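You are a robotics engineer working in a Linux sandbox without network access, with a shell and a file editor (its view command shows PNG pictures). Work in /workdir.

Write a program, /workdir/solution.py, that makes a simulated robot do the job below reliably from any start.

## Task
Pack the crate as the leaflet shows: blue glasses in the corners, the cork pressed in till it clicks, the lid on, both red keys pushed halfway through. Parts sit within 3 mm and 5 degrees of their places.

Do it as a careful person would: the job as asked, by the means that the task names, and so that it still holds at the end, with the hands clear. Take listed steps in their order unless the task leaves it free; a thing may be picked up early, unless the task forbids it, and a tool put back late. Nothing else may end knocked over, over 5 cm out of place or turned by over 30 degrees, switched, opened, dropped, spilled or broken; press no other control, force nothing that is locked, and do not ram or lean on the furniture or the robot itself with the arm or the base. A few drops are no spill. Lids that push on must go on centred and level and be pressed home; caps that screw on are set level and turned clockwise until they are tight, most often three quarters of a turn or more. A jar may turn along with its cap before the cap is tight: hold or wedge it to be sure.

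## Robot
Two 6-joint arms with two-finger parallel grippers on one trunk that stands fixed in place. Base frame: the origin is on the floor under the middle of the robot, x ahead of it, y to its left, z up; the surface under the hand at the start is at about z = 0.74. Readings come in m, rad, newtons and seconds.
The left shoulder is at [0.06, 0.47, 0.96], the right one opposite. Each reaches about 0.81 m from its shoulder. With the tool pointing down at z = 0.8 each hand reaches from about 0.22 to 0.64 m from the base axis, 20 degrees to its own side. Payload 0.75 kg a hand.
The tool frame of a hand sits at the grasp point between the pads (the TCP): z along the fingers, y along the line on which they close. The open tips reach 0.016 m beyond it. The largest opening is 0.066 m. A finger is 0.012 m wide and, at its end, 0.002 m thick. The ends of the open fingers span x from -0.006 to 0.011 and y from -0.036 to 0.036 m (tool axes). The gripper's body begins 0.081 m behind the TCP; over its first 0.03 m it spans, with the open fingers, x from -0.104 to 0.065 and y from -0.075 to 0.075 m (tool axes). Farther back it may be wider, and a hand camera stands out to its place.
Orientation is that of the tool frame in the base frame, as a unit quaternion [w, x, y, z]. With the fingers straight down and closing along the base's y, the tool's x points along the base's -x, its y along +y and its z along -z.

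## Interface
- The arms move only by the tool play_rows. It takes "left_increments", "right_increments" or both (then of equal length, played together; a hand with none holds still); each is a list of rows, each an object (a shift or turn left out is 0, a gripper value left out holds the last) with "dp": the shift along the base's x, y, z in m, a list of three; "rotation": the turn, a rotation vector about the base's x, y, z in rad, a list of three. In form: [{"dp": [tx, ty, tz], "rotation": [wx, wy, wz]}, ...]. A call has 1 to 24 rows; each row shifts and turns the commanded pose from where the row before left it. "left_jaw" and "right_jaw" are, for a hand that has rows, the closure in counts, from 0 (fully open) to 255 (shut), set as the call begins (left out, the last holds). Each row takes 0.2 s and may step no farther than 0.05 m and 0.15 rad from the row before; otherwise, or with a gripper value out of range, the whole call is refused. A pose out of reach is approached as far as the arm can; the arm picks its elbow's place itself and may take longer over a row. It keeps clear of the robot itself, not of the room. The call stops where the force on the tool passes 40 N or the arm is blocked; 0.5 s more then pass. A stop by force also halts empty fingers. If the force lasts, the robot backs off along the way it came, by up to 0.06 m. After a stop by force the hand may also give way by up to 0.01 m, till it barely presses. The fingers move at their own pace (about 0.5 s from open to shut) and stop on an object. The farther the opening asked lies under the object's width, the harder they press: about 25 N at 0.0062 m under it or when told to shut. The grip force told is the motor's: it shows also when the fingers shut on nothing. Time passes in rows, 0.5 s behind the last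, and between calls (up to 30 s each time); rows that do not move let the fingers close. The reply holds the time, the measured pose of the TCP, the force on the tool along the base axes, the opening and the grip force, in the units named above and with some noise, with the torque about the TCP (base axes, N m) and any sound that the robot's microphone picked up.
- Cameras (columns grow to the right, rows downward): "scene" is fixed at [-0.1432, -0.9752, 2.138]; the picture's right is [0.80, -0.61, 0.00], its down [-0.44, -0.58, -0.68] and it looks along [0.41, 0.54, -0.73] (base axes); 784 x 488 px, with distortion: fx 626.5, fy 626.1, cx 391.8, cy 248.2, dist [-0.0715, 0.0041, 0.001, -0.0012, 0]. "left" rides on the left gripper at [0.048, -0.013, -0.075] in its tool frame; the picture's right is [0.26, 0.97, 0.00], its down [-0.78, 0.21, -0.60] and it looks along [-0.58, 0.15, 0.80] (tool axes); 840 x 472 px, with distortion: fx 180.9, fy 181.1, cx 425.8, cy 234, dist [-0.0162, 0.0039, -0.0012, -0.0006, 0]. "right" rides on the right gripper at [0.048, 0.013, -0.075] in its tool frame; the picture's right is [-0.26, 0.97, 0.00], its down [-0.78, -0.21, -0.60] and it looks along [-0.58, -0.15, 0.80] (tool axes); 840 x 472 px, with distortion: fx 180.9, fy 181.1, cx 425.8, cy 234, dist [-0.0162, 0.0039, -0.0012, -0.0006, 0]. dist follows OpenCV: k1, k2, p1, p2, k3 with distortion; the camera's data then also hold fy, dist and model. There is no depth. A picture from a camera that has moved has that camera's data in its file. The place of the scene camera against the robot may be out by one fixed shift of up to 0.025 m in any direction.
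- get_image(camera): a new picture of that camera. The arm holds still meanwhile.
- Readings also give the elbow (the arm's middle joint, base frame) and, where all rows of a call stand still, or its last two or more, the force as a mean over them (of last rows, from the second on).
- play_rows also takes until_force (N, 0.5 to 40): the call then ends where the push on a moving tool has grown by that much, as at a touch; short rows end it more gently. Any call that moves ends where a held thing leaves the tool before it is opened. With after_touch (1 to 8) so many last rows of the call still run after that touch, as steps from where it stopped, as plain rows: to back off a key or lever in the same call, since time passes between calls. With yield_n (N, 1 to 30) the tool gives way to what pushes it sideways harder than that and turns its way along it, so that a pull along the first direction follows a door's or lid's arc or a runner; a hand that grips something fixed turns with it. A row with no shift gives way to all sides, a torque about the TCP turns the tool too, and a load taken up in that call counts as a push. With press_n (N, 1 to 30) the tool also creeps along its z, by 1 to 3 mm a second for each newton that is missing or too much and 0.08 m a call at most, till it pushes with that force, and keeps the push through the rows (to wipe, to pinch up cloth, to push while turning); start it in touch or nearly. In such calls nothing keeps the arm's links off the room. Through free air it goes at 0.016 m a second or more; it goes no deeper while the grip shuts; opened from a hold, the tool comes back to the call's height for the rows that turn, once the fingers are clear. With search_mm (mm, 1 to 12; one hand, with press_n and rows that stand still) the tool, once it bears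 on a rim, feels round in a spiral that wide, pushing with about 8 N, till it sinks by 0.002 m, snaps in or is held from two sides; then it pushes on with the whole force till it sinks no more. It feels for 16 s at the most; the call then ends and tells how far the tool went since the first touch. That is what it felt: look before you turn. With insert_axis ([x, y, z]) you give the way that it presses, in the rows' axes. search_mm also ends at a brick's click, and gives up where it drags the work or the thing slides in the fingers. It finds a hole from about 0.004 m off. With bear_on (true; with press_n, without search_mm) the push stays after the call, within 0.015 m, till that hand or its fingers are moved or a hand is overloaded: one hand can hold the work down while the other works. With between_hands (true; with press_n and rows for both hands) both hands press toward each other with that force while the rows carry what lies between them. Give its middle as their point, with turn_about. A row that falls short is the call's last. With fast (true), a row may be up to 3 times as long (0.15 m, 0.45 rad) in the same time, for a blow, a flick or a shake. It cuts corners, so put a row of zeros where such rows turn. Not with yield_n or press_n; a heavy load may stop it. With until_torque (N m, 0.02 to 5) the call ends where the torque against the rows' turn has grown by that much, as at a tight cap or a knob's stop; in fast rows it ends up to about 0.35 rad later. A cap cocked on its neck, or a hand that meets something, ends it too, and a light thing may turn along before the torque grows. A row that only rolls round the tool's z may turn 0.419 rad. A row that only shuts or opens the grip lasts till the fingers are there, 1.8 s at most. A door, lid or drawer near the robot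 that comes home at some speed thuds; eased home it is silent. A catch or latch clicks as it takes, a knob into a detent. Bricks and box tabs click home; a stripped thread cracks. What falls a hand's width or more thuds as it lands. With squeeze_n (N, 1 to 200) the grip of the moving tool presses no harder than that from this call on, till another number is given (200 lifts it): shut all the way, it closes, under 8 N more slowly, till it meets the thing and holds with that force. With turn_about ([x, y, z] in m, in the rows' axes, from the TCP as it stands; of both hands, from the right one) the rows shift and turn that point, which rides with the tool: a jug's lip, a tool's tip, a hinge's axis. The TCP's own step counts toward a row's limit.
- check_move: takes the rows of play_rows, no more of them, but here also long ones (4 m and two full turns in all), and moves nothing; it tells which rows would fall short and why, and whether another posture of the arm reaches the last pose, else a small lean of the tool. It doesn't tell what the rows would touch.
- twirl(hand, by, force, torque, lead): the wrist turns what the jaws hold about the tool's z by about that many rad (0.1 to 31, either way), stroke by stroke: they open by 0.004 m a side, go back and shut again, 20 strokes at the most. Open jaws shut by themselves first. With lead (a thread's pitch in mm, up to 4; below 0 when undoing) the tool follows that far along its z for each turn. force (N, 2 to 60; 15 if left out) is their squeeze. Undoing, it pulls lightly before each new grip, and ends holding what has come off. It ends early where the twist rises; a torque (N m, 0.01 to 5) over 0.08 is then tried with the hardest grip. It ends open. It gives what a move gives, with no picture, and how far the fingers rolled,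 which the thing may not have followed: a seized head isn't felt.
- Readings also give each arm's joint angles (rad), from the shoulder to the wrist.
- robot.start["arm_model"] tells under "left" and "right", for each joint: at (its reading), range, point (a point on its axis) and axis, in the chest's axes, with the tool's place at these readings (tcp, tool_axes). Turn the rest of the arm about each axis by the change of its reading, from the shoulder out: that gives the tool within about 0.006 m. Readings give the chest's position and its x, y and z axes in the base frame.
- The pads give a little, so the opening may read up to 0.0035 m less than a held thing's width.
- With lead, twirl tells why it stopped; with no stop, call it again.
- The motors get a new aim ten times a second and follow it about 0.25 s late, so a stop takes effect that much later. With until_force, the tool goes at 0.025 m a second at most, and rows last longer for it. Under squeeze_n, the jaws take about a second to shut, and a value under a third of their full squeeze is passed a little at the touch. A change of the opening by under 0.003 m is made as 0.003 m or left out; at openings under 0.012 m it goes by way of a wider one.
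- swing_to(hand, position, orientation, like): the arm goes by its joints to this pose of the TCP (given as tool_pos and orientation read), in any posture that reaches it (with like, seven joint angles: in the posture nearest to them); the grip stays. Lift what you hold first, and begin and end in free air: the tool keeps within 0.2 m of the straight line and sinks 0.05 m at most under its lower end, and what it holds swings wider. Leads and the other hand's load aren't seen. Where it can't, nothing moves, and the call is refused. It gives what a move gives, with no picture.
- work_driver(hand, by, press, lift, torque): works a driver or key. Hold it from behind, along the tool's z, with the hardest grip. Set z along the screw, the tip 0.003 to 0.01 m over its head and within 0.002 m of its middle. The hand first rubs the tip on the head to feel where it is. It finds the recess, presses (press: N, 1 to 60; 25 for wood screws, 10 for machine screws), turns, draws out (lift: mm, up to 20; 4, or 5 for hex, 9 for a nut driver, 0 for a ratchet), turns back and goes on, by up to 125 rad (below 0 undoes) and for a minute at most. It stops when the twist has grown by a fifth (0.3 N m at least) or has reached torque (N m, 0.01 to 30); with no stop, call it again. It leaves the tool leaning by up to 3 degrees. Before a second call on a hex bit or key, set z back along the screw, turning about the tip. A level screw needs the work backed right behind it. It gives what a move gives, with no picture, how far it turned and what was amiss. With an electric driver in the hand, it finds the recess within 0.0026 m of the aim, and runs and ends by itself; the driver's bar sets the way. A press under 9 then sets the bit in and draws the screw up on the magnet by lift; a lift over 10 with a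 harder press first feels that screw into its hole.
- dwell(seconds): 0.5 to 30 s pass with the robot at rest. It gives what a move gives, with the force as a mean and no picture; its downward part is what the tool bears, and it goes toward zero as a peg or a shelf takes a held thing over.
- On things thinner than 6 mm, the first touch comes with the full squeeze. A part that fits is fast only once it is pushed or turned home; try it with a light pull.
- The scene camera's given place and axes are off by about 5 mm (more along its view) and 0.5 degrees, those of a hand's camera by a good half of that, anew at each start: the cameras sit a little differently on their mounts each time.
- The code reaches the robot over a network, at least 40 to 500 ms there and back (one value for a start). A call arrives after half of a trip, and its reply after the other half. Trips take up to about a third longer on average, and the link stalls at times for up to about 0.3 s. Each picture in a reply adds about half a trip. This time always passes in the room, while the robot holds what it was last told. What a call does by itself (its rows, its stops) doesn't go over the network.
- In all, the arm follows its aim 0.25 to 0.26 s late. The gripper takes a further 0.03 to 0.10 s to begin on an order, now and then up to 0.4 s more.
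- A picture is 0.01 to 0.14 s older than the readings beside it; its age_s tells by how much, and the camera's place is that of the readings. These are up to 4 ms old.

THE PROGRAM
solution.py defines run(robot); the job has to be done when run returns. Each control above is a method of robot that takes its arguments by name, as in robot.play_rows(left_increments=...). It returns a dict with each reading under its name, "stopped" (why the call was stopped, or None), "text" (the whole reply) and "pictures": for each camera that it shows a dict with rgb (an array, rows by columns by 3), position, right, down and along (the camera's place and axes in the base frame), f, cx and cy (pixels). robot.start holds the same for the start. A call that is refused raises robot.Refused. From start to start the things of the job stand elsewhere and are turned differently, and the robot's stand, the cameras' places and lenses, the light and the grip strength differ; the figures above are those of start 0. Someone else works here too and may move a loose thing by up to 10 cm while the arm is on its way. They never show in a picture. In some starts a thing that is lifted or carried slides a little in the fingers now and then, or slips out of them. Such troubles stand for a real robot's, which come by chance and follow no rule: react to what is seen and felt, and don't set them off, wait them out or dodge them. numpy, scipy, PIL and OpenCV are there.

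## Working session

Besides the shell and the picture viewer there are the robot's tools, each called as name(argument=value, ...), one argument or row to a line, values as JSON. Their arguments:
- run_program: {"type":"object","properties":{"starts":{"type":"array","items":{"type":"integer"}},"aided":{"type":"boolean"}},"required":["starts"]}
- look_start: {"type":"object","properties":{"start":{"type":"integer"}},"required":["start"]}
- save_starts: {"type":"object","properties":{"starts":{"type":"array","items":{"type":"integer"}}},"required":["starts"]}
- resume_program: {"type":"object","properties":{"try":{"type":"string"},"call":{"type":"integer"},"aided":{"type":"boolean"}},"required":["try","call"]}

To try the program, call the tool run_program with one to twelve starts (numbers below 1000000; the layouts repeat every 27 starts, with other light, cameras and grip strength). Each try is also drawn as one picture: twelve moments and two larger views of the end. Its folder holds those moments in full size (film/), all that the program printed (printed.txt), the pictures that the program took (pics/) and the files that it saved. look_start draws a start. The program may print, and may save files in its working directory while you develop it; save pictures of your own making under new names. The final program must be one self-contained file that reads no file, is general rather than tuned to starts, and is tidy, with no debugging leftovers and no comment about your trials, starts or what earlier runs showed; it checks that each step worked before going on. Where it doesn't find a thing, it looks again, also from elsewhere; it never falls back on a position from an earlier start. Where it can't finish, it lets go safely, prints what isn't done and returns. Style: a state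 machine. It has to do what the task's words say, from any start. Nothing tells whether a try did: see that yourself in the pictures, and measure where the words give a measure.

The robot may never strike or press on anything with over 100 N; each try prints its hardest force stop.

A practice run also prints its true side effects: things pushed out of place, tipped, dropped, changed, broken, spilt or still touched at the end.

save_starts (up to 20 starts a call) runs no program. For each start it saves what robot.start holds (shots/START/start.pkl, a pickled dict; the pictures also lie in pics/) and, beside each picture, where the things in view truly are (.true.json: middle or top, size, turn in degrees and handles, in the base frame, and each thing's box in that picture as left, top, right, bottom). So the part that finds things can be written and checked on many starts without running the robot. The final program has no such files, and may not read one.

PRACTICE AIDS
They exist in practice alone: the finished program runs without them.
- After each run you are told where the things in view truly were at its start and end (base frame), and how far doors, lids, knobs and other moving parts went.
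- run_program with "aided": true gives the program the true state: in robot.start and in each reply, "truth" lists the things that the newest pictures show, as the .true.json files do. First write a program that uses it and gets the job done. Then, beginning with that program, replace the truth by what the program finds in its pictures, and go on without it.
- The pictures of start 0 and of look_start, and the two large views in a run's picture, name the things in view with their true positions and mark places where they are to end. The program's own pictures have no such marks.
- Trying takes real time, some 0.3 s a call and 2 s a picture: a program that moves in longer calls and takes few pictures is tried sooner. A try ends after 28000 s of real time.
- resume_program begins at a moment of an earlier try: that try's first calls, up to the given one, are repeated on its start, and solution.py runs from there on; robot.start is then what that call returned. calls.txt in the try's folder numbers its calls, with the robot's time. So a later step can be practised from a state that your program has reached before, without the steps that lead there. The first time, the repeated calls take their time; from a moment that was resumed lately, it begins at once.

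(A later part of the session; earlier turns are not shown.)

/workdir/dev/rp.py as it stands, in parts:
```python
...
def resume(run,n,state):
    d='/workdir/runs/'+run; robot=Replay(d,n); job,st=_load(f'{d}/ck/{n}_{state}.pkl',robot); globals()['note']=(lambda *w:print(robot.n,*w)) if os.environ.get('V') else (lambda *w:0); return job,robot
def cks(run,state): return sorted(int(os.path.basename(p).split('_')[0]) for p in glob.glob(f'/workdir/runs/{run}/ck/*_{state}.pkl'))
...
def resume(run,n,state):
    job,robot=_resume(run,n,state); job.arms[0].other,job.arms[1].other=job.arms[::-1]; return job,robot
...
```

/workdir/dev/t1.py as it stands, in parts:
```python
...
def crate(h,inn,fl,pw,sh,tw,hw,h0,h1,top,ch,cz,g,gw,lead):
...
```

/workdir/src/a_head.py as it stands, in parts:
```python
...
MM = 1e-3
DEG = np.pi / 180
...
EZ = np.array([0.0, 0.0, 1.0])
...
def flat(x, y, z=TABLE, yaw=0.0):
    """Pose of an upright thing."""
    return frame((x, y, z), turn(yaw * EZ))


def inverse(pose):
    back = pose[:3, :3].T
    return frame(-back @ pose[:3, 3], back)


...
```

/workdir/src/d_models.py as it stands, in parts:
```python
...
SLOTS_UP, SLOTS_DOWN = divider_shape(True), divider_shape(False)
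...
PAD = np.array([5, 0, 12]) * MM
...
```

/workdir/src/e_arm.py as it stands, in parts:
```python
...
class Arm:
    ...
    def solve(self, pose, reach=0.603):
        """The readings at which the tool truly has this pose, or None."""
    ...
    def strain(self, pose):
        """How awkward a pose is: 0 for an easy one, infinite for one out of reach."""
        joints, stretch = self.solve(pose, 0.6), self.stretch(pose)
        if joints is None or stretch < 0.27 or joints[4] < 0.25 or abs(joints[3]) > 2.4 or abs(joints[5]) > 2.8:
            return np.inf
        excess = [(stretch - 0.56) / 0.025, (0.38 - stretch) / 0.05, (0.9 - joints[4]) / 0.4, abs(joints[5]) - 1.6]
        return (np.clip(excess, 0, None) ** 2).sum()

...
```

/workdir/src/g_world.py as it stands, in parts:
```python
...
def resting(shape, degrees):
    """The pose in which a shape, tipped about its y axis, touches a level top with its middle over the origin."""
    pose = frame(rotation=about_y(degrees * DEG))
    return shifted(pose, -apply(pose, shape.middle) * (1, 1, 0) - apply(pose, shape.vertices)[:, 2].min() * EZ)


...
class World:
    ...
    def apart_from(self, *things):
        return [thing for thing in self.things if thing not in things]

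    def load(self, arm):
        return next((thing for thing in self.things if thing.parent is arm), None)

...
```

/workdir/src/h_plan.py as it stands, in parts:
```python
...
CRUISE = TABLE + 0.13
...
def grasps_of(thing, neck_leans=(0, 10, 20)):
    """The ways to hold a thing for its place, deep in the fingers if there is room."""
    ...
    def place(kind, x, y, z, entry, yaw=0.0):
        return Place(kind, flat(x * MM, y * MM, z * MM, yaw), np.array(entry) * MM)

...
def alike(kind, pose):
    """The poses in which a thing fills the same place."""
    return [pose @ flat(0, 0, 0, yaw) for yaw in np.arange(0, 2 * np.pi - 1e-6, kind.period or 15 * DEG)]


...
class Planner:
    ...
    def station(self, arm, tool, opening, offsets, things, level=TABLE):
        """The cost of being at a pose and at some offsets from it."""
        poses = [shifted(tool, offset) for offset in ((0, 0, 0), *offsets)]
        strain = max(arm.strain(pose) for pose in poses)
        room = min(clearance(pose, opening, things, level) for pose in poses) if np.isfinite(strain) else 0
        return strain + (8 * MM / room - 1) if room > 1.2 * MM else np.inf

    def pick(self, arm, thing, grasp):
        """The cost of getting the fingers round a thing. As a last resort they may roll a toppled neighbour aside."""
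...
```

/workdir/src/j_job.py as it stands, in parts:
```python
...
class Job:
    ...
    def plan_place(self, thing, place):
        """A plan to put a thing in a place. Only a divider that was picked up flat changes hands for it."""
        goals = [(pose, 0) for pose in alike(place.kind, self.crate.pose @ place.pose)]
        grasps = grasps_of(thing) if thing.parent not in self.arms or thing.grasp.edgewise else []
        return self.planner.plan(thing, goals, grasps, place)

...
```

run_program(
  starts=[251,248,220,243,244,245,247,252,254],
)

```text
start 251: the program ran to its end; ended at 998 s after 404 calls; force stops 0; side effects: none; picture: runs/031_start251/film.png
truly, at the start (base frame, m): plywood crate middle [0.464, 0.066, 0.798], turned -92.0 degrees; crate lid middle [0.714, -0.23, 0.757], turned -79.0 degrees; card divider middle [0.532, 0.298, 0.769], turned -92.0 degrees; card divider middle [0.566, 0.297, 0.769], turned -92.0 degrees; card divider middle [0.6, 0.296, 0.769], turned -92.0 degrees; card divider middle [0.634, 0.295, 0.769], turned -92.0 degrees; green flask middle [0.423, 0.391, 0.773], turned 162.0 degrees; red lid key middle [0.361, 0.302, 0.748], turned 149.0 degrees; red lid key middle [0.392, 0.212, 0.748], turned 141.0 degrees; blue cordial glass middle [0.537, -0.132, 0.779], turned 84.0 degrees; blue cordial glass middle [0.531, -0.197, 0.779], turned 84.0 degrees; blue cordial glass middle [0.524, -0.263, 0.779], turned 84.0 degrees; blue cordial glass middle [0.517, -0.328, 0.779], turned 84.0 degrees; orange cordial glass middle [0.472, -0.125, 0.779], turned 84.0 degrees; orange cordial glass middle [0.465, -0.191, 0.779], turned 84.0 degrees; orange cordial glass middle [0.458, -0.256, 0.779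], turned 84.0 degrees
truly, at the end (base frame, m): plywood crate middle [0.315, 0.004, 0.798], turned -90.0 degrees; crate lid middle [0.714, -0.23, 0.757], turned -79.0 degrees; card divider middle [0.343, 0.004, 0.769], turned -90.0 degrees; card divider middle [0.288, 0.003, 0.769], turned -90.0 degrees; card divider middle [0.315, -0.024, 0.769], turned 1.0 degrees; card divider middle [0.605, 0.297, 0.764], turned -92.0 degrees; green flask middle [0.416, 0.392, 0.773], turned 163.0 degrees; red lid key middle [0.361, 0.302, 0.748], turned 149.0 degrees; red lid key middle [0.392, 0.212, 0.748], turned 141.0 degrees; blue cordial glass middle [0.537, -0.132, 0.779], turned 84.0 degrees; blue cordial glass middle [0.531, -0.197, 0.779], turned 84.0 degrees; blue cordial glass middle [0.524, -0.263, 0.779], turned 84.0 degrees; blue cordial glass middle [0.517, -0.328, 0.779], turned 84.0 degrees; orange cordial glass middle [0.472, -0.125, 0.779], turned 84.0 degrees; orange cordial glass middle [0.465, -0.191, 0.779], turned 84.0 degrees; orange cordial glass middle [0.458, -0.256, 0.779], turned 84.0 degrees

start 248: the program ran to its end; ended at 451 s after 238 calls; force stops 0; side effects: none; picture: runs/031_start248/film.png
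truly, at the start (base frame, m): plywood crate middle [0.491, 0.024, 0.798], turned -87.0 degrees; crate lid middle [0.702, -0.256, 0.757], turned -89.0 degrees; card divider middle [0.528, 0.31, 0.769], turned -90.0 degrees; card divider middle [0.562, 0.31, 0.769], turned -90.0 degrees; card divider middle [0.596, 0.31, 0.769], turned -90.0 degrees; card divider middle [0.63, 0.31, 0.769], turned -90.0 degrees; green flask middle [0.449, 0.356, 0.777], turned 20.0 degrees; red lid key middle [0.372, 0.189, 0.748], turned 104.0 degrees; red lid key middle [0.63, 0.138, 0.748], turned 77.0 degrees; blue cordial glass middle [0.53, -0.153, 0.779], turned 94.0 degrees; blue cordial glass middle [0.535, -0.219, 0.779], turned 94.0 degrees; blue cordial glass middle [0.54, -0.285, 0.779], turned 94.0 degrees; blue cordial glass middle [0.545, -0.351, 0.779], turned 94.0 degrees; orange cordial glass middle [0.465, -0.158, 0.779], turned 94.0 degrees; orange cordial glass middle [0.469, -0.224, 0.779], turned 94.0 degrees; orange cordial glass middle [0.474, -0.29, 0.779], turned 94.0 degrees
truly, at the end (base frame, m): plywood crate middle [0.314, -0.001, 0.798], turned -90.0 degrees; crate lid middle [0.702, -0.256, 0.757], turned -89.0 degrees; card divider middle [0.341, -0.001, 0.769], turned -90.0 degrees; card divider middle [0.286, -0.001, 0.769], turned -90.0 degrees; card divider middle [0.313, -0.029, 0.769], turned 0.0 degrees; card divider middle [0.313, 0.026, 0.769], turned 0.0 degrees; green flask middle [0.446, 0.356, 0.777], turned 20.0 degrees; red lid key middle [0.372, 0.189, 0.748], turned 104.0 degrees; red lid key middle [0.63, 0.138, 0.748], turned 77.0 degrees; blue cordial glass middle [0.53, -0.153, 0.779], turned 94.0 degrees; blue cordial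 glass middle [0.535, -0.219, 0.779], turned 94.0 degrees; blue cordial glass middle [0.54, -0.285, 0.779], turned 94.0 degrees; blue cordial glass middle [0.545, -0.351, 0.779], turned 94.0 degrees; orange cordial glass middle [0.465, -0.158, 0.779], turned 94.0 degrees; orange cordial glass middle [0.469, -0.224, 0.779], turned 94.0 degrees; orange cordial glass middle [0.474, -0.29, 0.779], turned 94.0 degrees

start 220: the program ran to its end; ended at 658 s after 296 calls; force stops 0; side effects: none; picture: runs/031_start220/film.png
truly, at the start (base frame, m): plywood crate middle [0.462, 0.039, 0.798], turned -87.0 degrees; crate lid middle [0.719, -0.206, 0.757], turned -96.0 degrees; card divider middle [0.527, 0.291, 0.769], turned -98.0 degrees; card divider middle [0.56, 0.286, 0.769], turned -98.0 degrees; card divider middle [0.594, 0.282, 0.769], turned -98.0 degrees; card divider middle [0.628, 0.277, 0.769], turned -98.0 degrees; green flask middle [0.376, 0.331, 0.769], turned -84.0 degrees; red lid key middle [0.435, 0.207, 0.756], turned 83.0 degrees; red lid key middle [0.304, 0.217, 0.748], turned 145.0 degrees; blue cordial glass middle [0.543, -0.122, 0.779], turned 89.0 degrees; blue cordial glass middle [0.542, -0.188, 0.779], turned 89.0 degrees; blue cordial glass middle [0.54, -0.254, 0.779], turned 89.0 degrees; blue cordial glass middle [0.539, -0.32, 0.779], turned 89.0 degrees; orange cordial glass middle [0.477, -0.121, 0.779], turned 89.0 degrees; orange cordial glass middle [0.476, -0.187, 0.779], turned 89.0 degrees; orange cordial glass middle [0.474, -0.253, 0.779], turned 89.0 degrees
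truly, at the end (base frame, m):

start 243: the program ran to its end; ended at 451 s after 238 calls; force stops 0; side effects: none; picture: runs/031_start243/film.png
truly, at the start (base frame, m): plywood crate middle [0.461, 0.06, 0.798], turned -91.0 degrees; crate lid middle [0.728, -0.242, 0.757], turned -106.0 degrees; card divider middle [0.526, 0.318, 0.769], turned -92.0 degrees; card divider middle [0.56, 0.317, 0.769], turned -92.0 degrees; card divider middle [0.594, 0.316, 0.769], turned -92.0 degrees; card divider middle [0.628, 0.315, 0.769], turned -92.0 degrees; green flask middle [0.446, 0.394, 0.777], turned 161.0 degrees; red lid key middle [0.481, 0.267, 0.756], turned -78.0 degrees; red lid key middle [0.609, 0.089, 0.748], turned 15.0 degrees; blue cordial glass middle [0.548, -0.149, 0.779], turned 79.0 degrees; blue cordial glass middle [0.536, -0.214, 0.779], turned 79.0 degrees; blue cordial glass middle [0.524, -0.279, 0.779], turned 79.0 degrees; blue cordial glass middle [0.512, -0.344, 0.779], turned 79.0 degrees; orange cordial glass middle [0.483, -0.137, 0.779], turned 79.0 degrees; orange cordial glass middle [0.471, -0.202, 0.779], turned 79.0 degrees; orange cordial glass middle [0.459, -0.267, 0.779], turned 79.0 degrees
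truly, at the end (base frame, m): plywood crate middle [0.324, -0.009, 0.798], turned -90.0 degrees; crate lid middle [0.728, -0.242, 0.757], turned -106.0 degrees; card divider middle [0.351, -0.009, 0.769], turned -90.0 degrees; card divider middle [0.296, -0.009, 0.769], turned -90.0 degrees; card divider middle [0.324, -0.037, 0.769], turned 0.0 degrees; card divider middle [0.323, 0.018, 0.769], turned 0.0 degrees; green flask middle [0.439, 0.395, 0.777], turned 161.0 degrees; red lid key middle [0.474, 0.268, 0.756], turned -78.0 degrees; red lid key middle [0.609, 0.089, 0.748], turned 15.0 degrees; blue cordial glass middle [0.548, -0.149, 0.779], turned 79.0 degrees; blue cordial glass middle [0.536, -0.214, 0.779], turned 79.0 degrees; blue cordial glass middle [0.524, -0.279, 0.779], turned 79.0 degrees; blue cordial glass middle [0.512, -0.344, 0.779], turned 79.0 degrees; orange cordial glass middle [0.483, -0.137, 0.779], turned 79.0 degrees; orange cordial glass middle [0.471, -0.202, 0.779], turned 79.0 degrees; orange cordial glass middle [0.459, -0.267, 0.779], turned 79.0 degrees

start 244: the program ran to its end; ended at 526 s after 273 calls; force stops 0; side effects: none; picture: runs/031_start244/film.png
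truly, at the start (base frame, m): plywood crate middle [0.471, 0.06, 0.798], turned -79.0 degrees; crate lid middle [0.709, -0.223, 0.757], turned -80.0 degrees; card divider middle [0.528, 0.31, 0.769], turned -90.0 degrees; card divider middle [0.562, 0.31, 0.769], turned -90.0 degrees; card divider middle [0.596, 0.31, 0.769], turned -90.0 degrees; card divider middle [0.63, 0.31, 0.769], turned -90.0 degrees; green flask middle [0.421, 0.405, 0.774], turned 63.0 degrees; red lid key middle [0.304, 0.257, 0.748], turned 118.0 degrees; red lid key middle [0.384, 0.208, 0.748], turned 166.0 degrees; blue cordial glass middle [0.529, -0.118, 0.779], turned 93.0 degrees; blue cordial glass middle [0.532, -0.184, 0.779], turned 93.0 degrees; blue cordial glass middle [0.536, -0.25, 0.779], turned 93.0 degrees; blue cordial glass middle [0.539, -0.316, 0.779], turned 93.0 degrees; orange cordial glass middle [0.463, -0.121, 0.779], turned 93.0 degrees; orange cordial glass middle [0.466, -0.187, 0.779], turned 93.0 degrees; orange cordial glass middle [0.47, -0.253, 0.779], turned 93.0 degrees
truly, at the end (base frame, m): plywood crate middle [0.319, 0.002, 0.798], turned -91.0 degrees; crate lid middle [0.709, -0.223, 0.757], turned -80.0 degrees; card divider middle [0.346, 0.001, 0.769], turned -91.0 degrees; card divider middle [0.291, 0.002, 0.769], turned -91.0 degrees; card divider middle [0.319, -0.026, 0.769], turned 0.0 degrees; card divider middle [0.318, 0.029, 0.769], turned -1.0 degrees; green flask middle [0.416, 0.406, 0.774], turned 62.0 degrees; red lid key middle [0.304, 0.257, 0.748], turned 118.0 degrees; red lid key middle [0.384, 0.208, 0.748], turned 166.0 degrees; blue cordial glass middle [0.529, -0.118, 0.779], turned 93.0 degrees; blue cordial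 glass middle [0.532, -0.184, 0.779], turned 93.0 degrees; blue cordial glass middle [0.536, -0.25, 0.779], turned 93.0 degrees; blue cordial glass middle [0.539, -0.316, 0.779], turned 93.0 degrees; orange cordial glass middle [0.463, -0.121, 0.779], turned 93.0 degrees; orange cordial glass middle [0.466, -0.187, 0.779], turned 93.0 degrees; orange cordial glass middle [0.47, -0.253, 0.779], turned 93.0 degrees

start 245: the program ran to its end; ended at 463 s after 224 calls; force stops 0; side effects: none; picture: runs/031_start245/film.png
truly, at the start (base frame, m): plywood crate middle [0.484, 0.027, 0.798], turned -95.0 degrees; crate lid middle [0.699, -0.234, 0.757], turned -95.0 degrees; card divider middle [0.527, 0.301, 0.769], turned -97.0 degrees; card divider middle [0.561, 0.297, 0.769], turned -97.0 degrees; card divider middle [0.594, 0.292, 0.769], turned -97.0 degrees; card divider middle [0.628, 0.288, 0.769], turned -97.0 degrees; green flask middle [0.461, 0.414, 0.777], turned 101.0 degrees; red lid key middle [0.291, 0.195, 0.748], turned -38.0 degrees; red lid key middle [0.481, 0.241, 0.756], turned -97.0 degrees; blue cordial glass middle [0.537, -0.142, 0.779], turned 89.0 degrees; blue cordial glass middle [0.535, -0.208, 0.779], turned 89.0 degrees; blue cordial glass middle [0.534, -0.274, 0.779], turned 89.0 degrees; blue cordial glass middle [0.532, -0.34, 0.779], turned 89.0 degrees; orange cordial glass middle [0.471, -0.141, 0.779], turned 89.0 degrees; orange cordial glass middle [0.469, -0.207, 0.779], turned 89.0 degrees; orange cordial glass middle [0.468, -0.273, 0.779], turned 89.0 degrees
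truly, at the end (base frame, m): plywood crate middle [0.317, 0.003, 0.798], turned -89.0 degrees; crate lid middle [0.699, -0.234, 0.757], turned -95.0 degrees; card divider middle [0.344, 0.003, 0.769], turned -89.0 degrees; card divider middle [0.289, 0.002, 0.769], turned -89.0 degrees; card divider middle [0.317, -0.025, 0.769], turned 1.0 degrees; card divider middle [0.317, 0.03, 0.769], turned 1.0 degrees; green flask middle [0.461, 0.415, 0.777], turned 101.0 degrees; red lid key middle [0.291, 0.195, 0.748], turned -38.0 degrees; red lid key middle [0.481, 0.241, 0.756], turned -97.0 degrees; blue cordial glass middle [0.537, -0.142, 0.779], turned 89.0 degrees; blue cordial glass middle [0.535, -0.208, 0.779], turned 89.0 degrees; blue cordial glass middle [0.534, -0.274, 0.779], turned 89.0 degrees; blue cordial glass middle [0.532, -0.34, 0.779], turned 89.0 degrees; orange cordial glass middle [0.471, -0.141, 0.779], turned 89.0 degrees; orange cordial glass middle [0.469, -0.207, 0.779], turned 89.0 degrees; orange cordial glass middle [0.468, -0.273, 0.779], turned 89.0 degrees

start 247: the program ran to its end; ended at 444 s after 237 calls; force stops 0; side effects: none; picture: runs/031_start247/film.png
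truly, at the start (base frame, m): plywood crate middle [0.462, 0.039, 0.798], turned -87.0 degrees; crate lid middle [0.719, -0.206, 0.757], turned -96.0 degrees; card divider middle [0.527, 0.291, 0.769], turned -98.0 degrees; card divider middle [0.56, 0.286, 0.769], turned -98.0 degrees; card divider middle [0.594, 0.282, 0.769], turned -98.0 degrees; card divider middle [0.628, 0.277, 0.769], turned -98.0 degrees; green flask middle [0.376, 0.331, 0.769], turned -84.0 degrees; red lid key middle [0.435, 0.207, 0.756], turned 83.0 degrees; red lid key middle [0.304, 0.217, 0.748], turned 145.0 degrees; blue cordial glass middle [0.543, -0.122, 0.779], turned 89.0 degrees; blue cordial glass middle [0.542, -0.188, 0.779], turned 89.0 degrees; blue cordial glass middle [0.54, -0.254, 0.779], turned 89.0 degrees; blue cordial glass middle [0.539, -0.32, 0.779], turned 89.0 degrees; orange cordial glass middle [0.477, -0.121, 0.779], turned 89.0 degrees; orange cordial glass middle [0.476, -0.187, 0.779], turned 89.0 degrees; orange cordial glass middle [0.474, -0.253, 0.779], turned 89.0 degrees
truly, at the end (base frame, m): plywood crate middle [0.31, -0.001, 0.798], turned -90.0 degrees; crate lid middle [0.719, -0.206, 0.757], turned -96.0 degrees; card divider middle [0.337, 0.0, 0.769], turned -90.0 degrees; card divider middle [0.282, -0.001, 0.769], turned -90.0 degrees; card divider middle [0.309, -0.028, 0.769], turned 0.0 degrees; card divider middle [0.309, 0.027, 0.769], turned 0.0 degrees; green flask middle [0.376, 0.331, 0.769], turned -84.0 degrees; red lid key middle [0.43, 0.209, 0.756], turned 82.0 degrees; red lid key middle [0.304, 0.217, 0.748], turned 145.0 degrees; blue cordial glass middle [0.543, -0.122, 0.779], turned 89.0 degrees; blue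 cordial glass middle [0.542, -0.188, 0.779], turned 89.0 degrees; blue cordial glass middle [0.54, -0.254, 0.779], turned 89.0 degrees; blue cordial glass middle [0.539, -0.32, 0.779], turned 89.0 degrees; orange cordial glass middle [0.477, -0.121, 0.779], turned 89.0 degrees; orange cordial glass middle [0.476, -0.187, 0.779], turned 89.0 degrees; orange cordial glass middle [0.474, -0.253, 0.779], turned 89.0 degrees

start 252: the program ran to its end; ended at 526 s after 268 calls; force stops 0; side effects: none; picture: runs/031_start252/film.png
truly, at the start (base frame, m): plywood crate middle [0.494, 0.046, 0.798], turned -91.0 degrees; crate lid middle [0.723, -0.243, 0.757], turned -81.0 degrees; card divider middle [0.528, 0.31, 0.769], turned -90.0 degrees; card divider middle [0.562, 0.31, 0.769], turned -90.0 degrees; card divider middle [0.596, 0.31, 0.769], turned -90.0 degrees; card divider middle [0.63, 0.31, 0.769], turned -90.0 degrees; green flask middle [0.288, 0.342, 0.769], turned -144.0 degrees; red lid key middle [0.513, 0.187, 0.753], turned -44.0 degrees; red lid key middle [0.35, 0.186, 0.748], turned 57.0 degrees; blue cordial glass middle [0.548, -0.117, 0.779], turned 87.0 degrees; blue cordial glass middle [0.544, -0.183, 0.779], turned 87.0 degrees; blue cordial glass middle [0.54, -0.249, 0.779], turned 87.0 degrees; blue cordial glass middle [0.536, -0.315, 0.779], turned 87.0 degrees; orange cordial glass middle [0.482, -0.113, 0.779], turned 87.0 degrees; orange cordial glass middle [0.478, -0.179, 0.779], turned 87.0 degrees; orange cordial glass middle [0.474, -0.245, 0.779], turned 87.0 degrees
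truly, at the end (base frame, m):

start 254: the program ran to its end; ended at 694 s after 331 calls; force stops 0; side effects: none; picture: runs/031_start254/film.png
truly, at the start (base frame, m): plywood crate middle [0.503, 0.035, 0.798], turned -90.0 degrees; crate lid middle [0.707, -0.219, 0.757], turned -82.0 degrees; card divider middle [0.536, 0.308, 0.769], turned -90.0 degrees; card divider middle [0.57, 0.309, 0.769], turned -90.0 degrees; card divider middle [0.604, 0.309, 0.769], turned -90.0 degrees; card divider middle [0.638, 0.309, 0.769], turned -90.0 degrees; green flask middle [0.358, 0.333, 0.769], turned 123.0 degrees; red lid key middle [0.313, 0.204, 0.748], turned -144.0 degrees; red lid key middle [0.377, 0.085, 0.748], turned -96.0 degrees; blue cordial glass middle [0.538, -0.131, 0.779], turned 90.0 degrees; blue cordial glass middle [0.538, -0.197, 0.779], turned 90.0 degrees; blue cordial glass middle [0.538, -0.263, 0.779], turned 90.0 degrees; blue cordial glass middle [0.538, -0.329, 0.779], turned 90.0 degrees; orange cordial glass middle [0.472, -0.131, 0.779], turned 90.0 degrees; orange cordial glass middle [0.472, -0.197, 0.779], turned 90.0 degrees; orange cordial glass middle [0.472, -0.263, 0.779], turned 90.0 degrees
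truly, at the end (base frame, m): plywood crate middle [0.313, 0.005, 0.798], turned -90.0 degrees; crate lid middle [0.707, -0.219, 0.757], turned -82.0 degrees; card divider middle [0.34, 0.005, 0.769], turned -90.0 degrees; card divider middle [0.286, 0.005, 0.769], turned -90.0 degrees; card divider middle [0.556, 0.318, 0.764], turned -90.0 degrees; card divider middle [0.313, -0.022, 0.769], turned 0.0 degrees; green flask middle [0.358, 0.333, 0.769], turned 123.0 degrees; red lid key middle [0.313, 0.204, 0.748], turned -144.0 degrees; red lid key middle [0.265, 0.264, 0.748], turned -149.0 degrees; blue cordial glass middle [0.538, -0.131, 0.779], turned 90.0 degrees; blue cordial glass middle [0.538, -0.197, 0.779], turned 90.0 degrees; blue cordial glass middle [0.538, -0.263, 0.779], turned 90.0 degrees; blue cordial glass middle [0.538, -0.329, 0.779], turned 90.0 degrees; orange cordial glass middle [0.472, -0.131, 0.779], turned 90.0 degrees; orange cordial glass middle [0.472, -0.197, 0.779], turned 90.0 degrees; orange cordial glass middle [0.472, -0.263, 0.779], turned 90.0 degrees
```

```bash
cd /workdir; for s in 251 248 220 243 244 245 247 252 254; do echo "== $s"; sed -n '/INJECT/,$p' runs/031_start$s/log.txt | grep -E 'take|trouble|check |found|shut|not done' | cut -c1-150 | sed 's/divider with its //' | head -14; done
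```

```text
== 251
 215  64  422 trouble: injected slip
 224  66  437 found slots down 0.67 1.0 [614.1 291.6 765.0] 89 False
 224  66  437 take slots down left 0.7 [614.1 291.6 765.0] lean 1 stretch 0.574 to [420.0 14.8 911.1]
 235  68  467   shut [0.5 -0.4 -5.0 0.1 -0.0 -0.1] opening 50.0 [-4.6 2.4 2.3]
 236  68  468 trouble: the fingers missed the slots down
 244  70  483 found slots down 0.64 1.0 [568.7 307.1 762.4] 86 False
 261  78  530 found slots down 0.48 1.0 [636.3 307.2 767.0] 24 False
 261  78  530 take slots down left 8.8 [636.3 307.2 767.0] lean 35 stretch 0.502 to [318.1 27.4 746.7]
 267  80  573 take rack left 3.6 [551.2 292.6 751.3] lean 0 stretch 0.528 to [527.8 292.6 740.0]
 273  81  588 trouble: the rack is not where it was
 298  91  646 found cork 0.76 1.0 [473.9 325.3 756.2] 1 False
 298  91  646 trouble: no slots down is in sight
 318  99  715 found slots down 0.47 1.0 [368.9 -649.1 757.8] 131 False
 318  99  715 take slots down right 3.5 [368.9 -649.1 757.8] lean 41 stretch 0.476 to [420.0 -14.8 911.1]
== 248
== 220
 216  61  473 trouble: injected slip
 226  63  493 found slots down 0.75 1.0 [578.0 287.9 765.4] 89 True
 226  63  493 take slots down left 3.4 [578.0 287.9 765.4] lean 1 stretch 0.549 to [420.0 14.8 911.1]
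 240  65  532   shut [0.7 -1.4 -1.9 -0.0 -0.2 0.0] opening 41.5 [-2.3 0.6 11.5]
 245  66  545 take slots down right 9.7 [370.7 0.0 924.6] lean 52 stretch 0.439 to [316.2 27.4 747.5]
 255  68  572 take slots down right 9.7 [371.6 0.3 924.5] lean 52 stretch 0.439 to [316.2 27.4 747.5]
 264  70  591   shut [0.4 0.5 1.0 0.3 -0.1 -0.1] opening 1.9 [-1.7 -2.7 0.7]
 292  78  643   check slots down True [-0.4 -0.2 -0.5 0.2 -0.0 -0.0]
 296  78  658 not done: the flask is not in its place
 296  78  658 not done: the cork is not in its place
 296  78  658 not done: the blue glass is not in its place
 296  78  658 not done: the blue glass is not in its place
 296  78  658 not done: the blue glass is not in its place
 296  78  658 not done: the blue glass is not in its place
== 243
 198  56  378 trouble: injected slip
 235  68  440   check slots down True [-0.0 -0.4 -0.0 0.4 -0.1 -0.1]
 238  68  451 not done: the flask is not in its place
 238  68  451 not done: the cork is not in its place
 238  68  451 not done: the blue glass is not in its place
 238  68  451 not done: the blue glass is not in its place
 238  68  451 not done: the blue glass is not in its place
 238  68  451 not done: the blue glass is not in its place
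 238  68  451 not done: the orange glass is not in its place
 238  68  451 not done: the orange glass is not in its place
 238  68  451 not done: the orange glass is not in its place
 238  68  451 not done: the orange glass is not in its place
 238  68  451 not done: the lid is not in its place
 238  68  451 not done: the key is not in its place
== 244
== 245
== 247
== 252
 200  56  375 trouble: injected slip
 226  66  432 found slots down 0.8 1.0 [634.7 308.0 783.5] 0 False
 226  66  432 take slots down left 8.6 [634.7 308.0 783.5] lean 30 stretch 0.576 to [313.5 29.1 748.3]
 237  68  472   shut [0.1 -1.1 -0.7 0.1 -0.1 0.1] opening 1.9 [3.4 0.0 3.0]
 263  76  512   check slots down True [-0.2 -0.6 -0.2 0.1 -0.1 -0.0]
 268  76  526 not done: the flask is not in its place
 268  76  526 not done: the cork is not in its place
 268  76  526 not done: the blue glass is not in its place
 268  76  526 not done: the blue glass is not in its place
 268  76  526 not done: the blue glass is not in its place
 268  76  526 not done: the blue glass is not in its place
 268  76  526 not done: the orange glass is not in its place
 268  76  526 not done: the orange glass is not in its place
 268  76  526 not done: the orange glass is not in its place
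== 254
 194  57  394 trouble: injected slip
 202  59  407 found slots down 0.81 1.0 [614.1 303.6 788.2] 13 False
 202  59  407 take slots down left 8.2 [614.1 303.6 788.2] lean 32 stretch 0.512 to [316.3 -26.1 747.5]
 205  60  425 take rack left 0.0 [550.1 303.5 750.9] lean 0 stretch 0.505 to [529.3 310.6 739.5]
 214  62  438   shut [0.5 1.3 0.9 -0.1 -0.1 -0.3] opening 15.9 [-2.5 0.4 3.6]
 220  63  450 trouble: the rack is not where it was put
 227  65  462 found slots down 0.8 1.0 [565.1 313.5 764.3] 88 False
 244  73  507 take slots down left 8.1 [620.3 310.7 768.4] lean 30 stretch 0.56 to [316.4 -26.4 747.5]
 254  75  535   shut [0.3 1.2 0.9 0.0 0.3 -0.4] opening 2.1 [0.5 0.5 4.4]
 281  83  578   check slots down True [-0.0 -0.3 0.1 0.1 -0.1 -0.2]
 281  83  578 take slots down left 1.6 [564.4 314.8 765.2] lean 1 stretch 0.518 to [420.0 14.8 911.1]
 301  85  614   shut [-0.1 -1.2 -2.9 -0.1 0.2 0.0] opening 41.4 [-1.8 0.5 6.5]
 331  86  694 not done: the slots down is not in its place
 331  86  694 not done: the flask is not in its place
```

```bash
cd /workdir; for s in 248 244 245 247; do echo "== $s"; grep -E 'trouble|Error' runs/031_start$s/log.txt | cut -c1-150 | head -4; done; for s in 243 ; do echo "== $s"; sed -n '/INJECT/,$p' runs/031_start$s/log.txt | grep -v "not done" | cut -c1-150 | sed 's/divider with its //' | head -8; done;  for s in 254 ; do echo "== $s"; sed -n '/ 281 /,$p' runs/031_start$s/log.txt | grep -v "not done" | cut -c1-190 | sed 's/divider with its //' | head -30; done; tail -32 runs/031_start254/calls.txt | cut -c1-150
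```

```text
== 248
 196  56  372 trouble: 'NoneType' object is not iterable
TypeError: 'NoneType' object is not iterable
== 244
  18   8   36 trouble: the crate has been moved
 230  68  442 trouble: 'NoneType' object is not iterable
TypeError: 'NoneType' object is not iterable
== 245
 150  46  318 trouble: 'NoneType' object is not iterable
TypeError: 'NoneType' object is not iterable
== 247
 156  46  301 trouble: 'NoneType' object is not iterable
TypeError: 'NoneType' object is not iterable
== 243
 196  56  374 INJECT drop slots down [568.0 330.0 790.9]
 198  56  378 trouble: injected slip
 212  60  404   track crate 0.72 tint 0.9 705 [0.1 0.6 1.2 -0.1 0.2 -0.2]
 212  60  404   track blue glass 0.64 0.43 tint 0.86 240 [-0.8 0.8 1.5 0.4 0.4 -0.0]
 212  60  404   track blue glass 0.56 0.42 tint 0.89 345 [-0.1 0.6 0.4 0.1 0.1 -0.0]
 212  60  404   track blue glass 0.57 0.42 tint 0.94 282 [2.0 1.1 -0.0 0.2 0.8 -0.0]
 212  60  404   track blue glass 0.49 0.41 tint 0.91 228 [0.3 0.3 -0.4 -0.6 2.0 -0.0]
 212  60  404   track orange glass 0.64 0.43 tint 0.77 176 [1.4 0.3 -1.3 -0.1 -0.7 -0.0]
== 254
 281  83  578   compare 82/97 73/513 81/55 81/407 [-0.7 0.9 -1.7 0.5 0.1 -0.1] [-0.7 1.1 -1.6 0.3 0.2 0.1] [-0.1 0.6 -2.3 0.3 0.1 0.3]
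 281  83  578   check0 slots down True [-0.0 -0.3 0.1 0.1 -0.1 -0.2]
 281  83  578   check slots down True [-0.0 -0.3 0.1 0.1 -0.1 -0.2]
 281  83  578 take slots down left 1.6 [564.4 314.8 765.2] lean 1 stretch 0.518 to [420.0 14.8 911.1]
 289  84  596   track slots down 0.6 0.59 tint 1.0 406 [-1.7 -0.4 6.5 2.7 -4.9 0.5]
 291  85  599   track slots down 0.64 0.59 tint 1.0 476 [-0.4 0.1 -5.6 -3.3 6.1 -0.4]
 301  85  614   shut [-0.1 -1.2 -2.9 -0.1 0.2 0.0] opening 41.4 [-1.8 0.5 6.5]
 326  85  684   down [0.4 0.8 -0.4 -0.0 0.1 0.2] 41.4 [1.0 -0.4 1.4]
 329  86  688   track slots down 0.78 0.66 tint 1.0 171 [-1.5 -1.6 -1.9 0.1 2.0 -0.7]
 331  86  694 END cpu 92.40130661 MB 327
300 611.1 s play_rows
301 614.1 s play_rows
302 616.2 s play_rows
303 618.0 s play_rows
304 618.9 s swing_to
305 624.0 s play_rows
306 627.0 s play_rows
307 630.2 s play_rows
308 633.2 s play_rows
309 636.2 s play_rows
310 639.2 s play_rows
311 642.4 s play_rows
312 645.6 s play_rows
313 648.6 s play_rows
314 651.6 s play_rows
315 654.6 s play_rows
316 657.6 s play_rows
317 660.6 s play_rows
318 663.6 s play_rows
319 666.6 s play_rows
320 669.6 s play_rows
321 672.8 s play_rows
322 677.8 s play_rows
323 680.0 s play_rows
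324 681.3 s play_rows
325 682.6 s play_rows
326 683.8 s play_rows
327 685.5 s play_rows
328 687.5 s play_rows
329 687.7 s get_image
330 689.5 s play_rows
331 693.8 s play_rows
```

```bash
cd /workdir; sed -n '/INJECT/,$p' runs/031_start251/log.txt | grep -v "not done" | grep -vE "track (blue|orange|crate|lid|key|flask|cork|tray)" | cut -c1-170 | sed 's/divider with its //' | head -60
```

```text
 213  64  418 INJECT drop slots down [612.8 293.3 806.2]
 215  64  422 trouble: injected slip
 224  66  437   track rack 0.39 tint 1.0 748 [-0.4 -0.4 -0.5 -0.5 -0.3 -0.3]
 224  66  437 refind rack [61.2 61.0 60.9 39.5 39.5] [544.0 293.1 740.0]
 224  66  437 found slots down 0.67 1.0 [614.1 291.6 765.0] 89 False
 224  66  437 take slots down left 0.7 [614.1 291.6 765.0] lean 1 stretch 0.574 to [420.0 14.8 911.1]
 227  67  455   track slots down 0.7 0.64 tint 1.0 299 [-0.2 0.2 0.1 0.1 1.7 0.0]
 229  68  458   track slots down 0.71 0.64 tint 1.0 468 [0.1 0.1 0.7 0.2 -1.3 0.0]
 235  68  467   shut [0.5 -0.4 -5.0 0.1 -0.0 -0.1] opening 50.0 [-4.6 2.4 2.3]
 236  68  468 trouble: the fingers missed the slots down
 244  70  483   track rack 0.55 tint 0.98 310 [-2.7 -0.2 0.1 -0.2 -0.3 0.3]
 244  70  483 refind rack [55.3 55.2 55.1 48.4 48.4] [541.2 292.9 740.1]
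 244  70  483 found slots down 0.64 1.0 [568.7 307.1 762.4] 86 False
 261  78  530   track rack 0.41 tint 0.99 1002 [-3.0 -0.1 -2.1 0.5 -1.0 0.3]
 261  78  530   track slots down 0.5 0.41 tint 1.0 238 [-17.2 -3.7 -9.4 1.5 -5.8 0.1]
 261  78  530 refind rack [57.6 50.5 50.0 49.5 49.5] [551.2 292.6 737.8]
 261  78  530 found slots down 0.48 1.0 [636.3 307.2 767.0] 24 False
 261  78  530 take slots down left 8.8 [636.3 307.2 767.0] lean 35 stretch 0.502 to [318.1 27.4 746.7]
 265  79  571   track slots down 0.67 0.67 tint 1.0 83 [-2.0 -2.4 0.8 0.0 2.5 0.6]
 267  80  573   track slots down 0.59 0.62 tint 1.0 215 [-17.7 -0.3 36.7 3.1 176.1 9.9]
 267  80  573 take rack left 3.6 [551.2 292.6 751.3] lean 0 stretch 0.528 to [527.8 292.6 740.0]
 273  81  588   track rack 0.42 tint 1.0 473 [-10.4 0.7 0.1 0.4 0.9 -0.2]
 273  81  588 trouble: the rack is not where it was
 281  83  604   track rack 0.55 tint 0.95 674 [-0.5 -0.3 0.1 -0.0 0.2 -0.1]
 281  83  604   track slots down 0.65 0.7 tint 1.0 157 [16.6 -20.5 -38.6 159.6 -6.5 69.8]
 281  83  604 refind rack [57.8 57.8 57.7 55.3 55.2] [540.2 292.7 740.4]
 298  91  646   track rack 0.57 tint 1.0 1604 [0.1 0.1 -0.1 -0.0 -0.6 -0.1]
 298  91  646   track slots down 0.22 0.17 tint 1.0 187 [6.4 8.8 4.1 -1.5 2.3 6.0]
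 298  91  646 found cork 0.76 1.0 [473.9 325.3 756.2] 1 False
 298  91  646 trouble: no slots down is in sight
 318  99  715   track rack 0.57 tint 0.99 1231 [1.1 0.4 -2.5 0.2 -0.8 0.0]
 318  99  715 found slots down 0.47 1.0 [368.9 -649.1 757.8] 131 False
 318  99  715 take slots down right 3.5 [368.9 -649.1 757.8] lean 41 stretch 0.476 to [420.0 -14.8 911.1]
 322 100  757   track slots down 0.45 0.44 tint 1.0 169 [6.5 -6.6 -6.3 -0.1 0.5 -1.0]
 322 100  757 trouble: the slots down is not where it was
 330 102  772   track slots down 0.31 0.3 tint 1.0 169 [7.7 -7.8 -4.0 2.8 1.2 -1.1]
 348 110  816   track rack 0.61 tint 1.0 1039 [-1.0 -0.8 1.0 -0.2 0.7 -0.1]
 348 110  816 trouble: no slots down is in sight
 369 118  886   track rack 0.55 tint 0.99 1189 [0.4 0.7 0.1 0.4 -0.1 0.3]
 369 118  886 refind rack [55.4 55.4 55.3 41.4 40.7] [540.8 293.1 738.5]
 369 118  886 found slots down 0.56 1.0 [366.4 -651.7 758.3] 51 False
 369 118  886 take slots down right 16.5 [366.4 -651.7 758.3] lean 29 stretch 0.447 to [318.2 27.6 747.5]
 373 119  914   track slots down 0.39 0.38 tint 1.0 94 [-2.7 -2.9 1.8 -0.5 6.1 -1.7]
 373 119  914 trouble: the slots down is not where it was
 380 121  926   track slots down 0.35 0.28 tint 1.0 175 [-5.0 -3.6 -6.2 -5.9 1.0 -1.4]
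 380 121  926 found slots down 0.56 1.0 [373.9 -689.3 752.7] 131 False
 398 129  967   track rack 0.67 tint 1.0 970 [-0.8 0.5 1.0 0.2 0.7 0.1]
 398 129  967   track slots down 0.48 0.46 tint 1.0 214 [0.2 0.3 -0.4 -1.2 1.0 -0.3]
 398 129  967 found slots down 0.49 1.0 [373.9 -689.5 752.3] 130 False
 398 129  967 take slots down right 2.8 [373.9 -689.5 752.3] lean 40 stretch 0.373 to [420.0 -14.8 911.1]
 401 130  992   track slots down 0.43 0.4 tint 1.0 291 [0.3 -0.1 1.8 1.2 0.9 -0.0]
 401 130  992 trouble: the slots down is not where it was
 404 130  998 END cpu 307.950373752 MB 321
```

```bash
cd /workdir/dev; cat > k10.py <<'E'
from l3 import *
run='031_start254'
for n in [k for k in cks(run,'choose') if 303<=k<=308]:
  job,robot=resume(run,n,'choose'); w=job.world; h=job.arms[0]; a=job.arms[1]; t=w.load(h); place=job.todo[0]
  print(n,t.middle/MM,t.pose[:3,2],t.pose[:3,1],'held at',inverse(t.local)[:3,3]/MM,place.pose[:3,3]/MM,'other',a.pose[:3,3]/MM)
  others=w.apart_from(t); entry=job.crate.pose[:3,:3]@place.entry; out=[]
  for g in grasps_of(t):
    c=job.planner.pick(a,t,g); es=[job.planner.station(a,goal@inverse(g.held),.014,[entry+.025*EZ,entry],others) for goal in alike(t.kind,job.crate.pose@place.pose)]
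    if np.isfinite(c) or np.isfinite(min(es)): out.append('%d/%.0f:%.0f|%.0f'%(round((g.pose[2,3]+(g.pose[:3,:3]@PAD)[2])/MM),np.degrees(np.arctan2(g.pose[1,2],-g.pose[2,2]))*np.sign(g.pose[0,1]),c,min(es)))
  print(' '.join(out))
keep=h.joints
for x,y,yaw in product((0.33,0.37,0.42,0.47),(-0.06,0,0.06),(-60,-40,-20,0,20,40)):
    for side in (-1,1):
      pose=flat(x,y,CRUISE+0.04,side*np.pi/2+yaw*DEG)@resting(SLOTS_UP,45)
      tool=pose@inverse(t.local)
      if tool[2,2]>-0.4 or abs(tool[2,1])>0.8: continue
      s=h.strain(tool)
      if not np.isfinite(s): continue
      h.joints=h.solve(tool); p=job.plan_place(t,place)
      print(x,y,yaw,side,'holder %.1f'%s,p and 'plan %.1f'%p.cost,end=' | ')
E
python k10.py
```

```text
305 [420.5   1.  924.9] [ 0.  -0.7  0.7] [ 1. -0. -0.] held at [-13.6 -39.2  21. ] [ 0.  27.5  7.5] other [ 389.6 -450.9  981.7]
25/20:0|inf 25/10:0|inf 25/-0:1|inf 25/-10:4|inf 30/20:0|inf 30/10:0|inf 30/-0:0|inf 30/-10:2|inf 30/-20:6|inf 30/-30:inf|5 30/-30:inf|5
306 [371.1   1.6 924.2] [-0.5 -0.5  0.7] [ 0.8 -0.6 -0. ] held at [-13.6 -39.2  21. ] [ 0.  27.5  7.5] other [ 389.6 -450.9  981.8]
25/20:1|inf 25/10:2|inf 25/-0:3|inf 25/-10:6|inf 25/-0:3|inf 25/-10:3|inf 25/-20:2|inf 30/20:1|inf 30/10:2|inf 30/-0:2|inf 30/-10:3|inf 30/-20:5|inf 30/-30:inf|5 30/10:5|inf 30/-0:3|inf 30/-10:3|inf 30/-20:2|inf 30/-30:inf|5
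307 [419.5   0.  925.8] [ 0.  -0.7  0.7] [ 1. -0. -0.] held at [-13.6 -39.2  21. ] [ 0.  27.5  7.5] other [ 389.6 -451.1  982. ]
25/20:0|inf 25/10:0|inf 25/-0:1|inf 25/-10:4|inf 30/20:0|inf 30/10:0|inf 30/-0:0|inf 30/-10:2|inf 30/-20:6|inf 30/-30:inf|5 30/-30:inf|5
308 [371.4   0.5 924.5] [-0.5 -0.5  0.7] [ 0.8 -0.6  0. ] held at [-13.6 -39.2  21. ] [ 0.  27.5  7.5] other [ 389.6 -451.1  982.1]
25/20:1|inf 25/10:2|inf 25/-0:3|inf 25/-10:6|inf 25/-0:3|inf 25/-10:3|inf 25/-20:2|inf 30/20:1|inf 30/10:2|inf 30/-0:2|inf 30/-10:3|inf 30/-20:5|inf 30/-30:inf|5 30/10:5|inf 30/-0:3|inf 30/-10:3|inf 30/-20:2|inf 30/-30:inf|5
0.33 -0.06 -60 -1 holder 0.4 None | 0.33 -0.06 -40 -1 holder 0.0 None | 0.33 -0.06 -20 -1 holder 0.0 None | 0.33 -0.06 0 -1 holder 0.7 None | 0.33 -0.06 20 -1 holder 2.0 None | 0.33 -0.06 40 -1 holder 1.7 None | 0.33 0 -60 -1 holder 0.0 None | 0.33 0 -40 -1 holder 0.0 None | 0.33 0 -20 -1 holder 0.0 None | 0.33 0 0 -1 holder 0.7 None | 0.33 0 20 -1 holder 2.5 None | 0.33 0 40 -1 holder 2.4 None | 0.33 0.06 -60 -1 holder 0.0 None | 0.33 0.06 -40 -1 holder 0.0 plan 9.9 | 0.33 0.06 -40 1 holder 3.5 None | 0.33 0.06 -20 -1 holder 0.0 plan 9.5 | 0.33 0.06 0 -1 holder 0.7 None | 0.33 0.06 40 -1 holder 3.2 None | 0.37 -0.06 -40 -1 holder 0.0 None | 0.37 -0.06 -20 -1 holder 0.0 None | 0.37 -0.06 0 -1 holder 0.4 None | 0.37 -0.06 20 -1 holder 1.6 None | 0.37 -0.06 40 -1 holder 1.5 None | 0.37 0 -60 -1 holder 0.0 plan 11.5 | 0.37 0 -40 -1 holder 0.0 plan 9.9 | 0.37 0 -20 -1 holder 0.0 None | 0.37 0 0 -1 holder 0.5 None | 0.37 0 20 -1 holder 2.0 None | 0.37 0 40 -1 holder 2.3 None | 0.37 0.06 -60 -1 holder 0.0 plan 10.9 | 0.37 0.06 -40 -1 holder 0.0 plan 9.6 | 0.37 0.06 -20 -1 holder 0.0 plan 9.4 | 0.37 0.06 0 -1 holder 0.3 None | 0.37 0.06 20 -1 holder 2.1 None | 0.37 0.06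 40 -1 holder 3.0 None | 0.42 -0.06 -40 -1 holder 1.1 None | 0.42 -0.06 -20 -1 holder 0.0 None | 0.42 -0.06 0 -1 holder 0.2 None | 0.42 -0.06 20 -1 holder 1.1 None | 0.42 -0.06 40 -1 holder 1.2 None | 0.42 0 -40 -1 holder 0.0 plan 9.5 | 0.42 0 -20 -1 holder 0.0 None | 0.42 0 0 -1 holder 0.2 None | 0.42 0 20 -1 holder 1.5 None | 0.42 0 40 -1 holder 1.9 None | 0.42 0.06 -60 -1 holder 0.1 plan 10.2 | 0.42 0.06 -40 -1 holder 0.0 plan 9.2 | 0.42 0.06 -20 -1 holder 0.0 plan 9.3 | 0.42 0.06 0 -1 holder 0.1 None | 0.42 0.06 20 -1 holder 1.5 None | 0.42 0.06 40 -1 holder 2.6 None | 0.47 -0.06 -20 -1 holder 0.4 None | 0.47 -0.06 0 -1 holder 0.0 None | 0.47 -0.06 20 -1 holder 0.7 None | 0.47 -0.06 40 -1 holder 0.9 None | 0.47 0 -40 -1 holder 1.2 plan 9.2 | 0.47 0 -20 -1 holder 0.0 plan 9.5 | 0.47 0 0 -1 holder 0.0 None | 0.47 0 20 -1 holder 0.9 None | 0.47 0 40 -1 holder 1.6 None | 0.47 0.06 -40 -1 holder 0.0 plan 8.9 | 0.47 0.06 -20 -1 holder 0.0 plan 11.1 | 0.47 0.06 0 -1 holder 0.0 None | 0.47 0.06 20 -1 holder 1.0 None | 0.47 0.06 40 -1 holder 2.2 None | 
```

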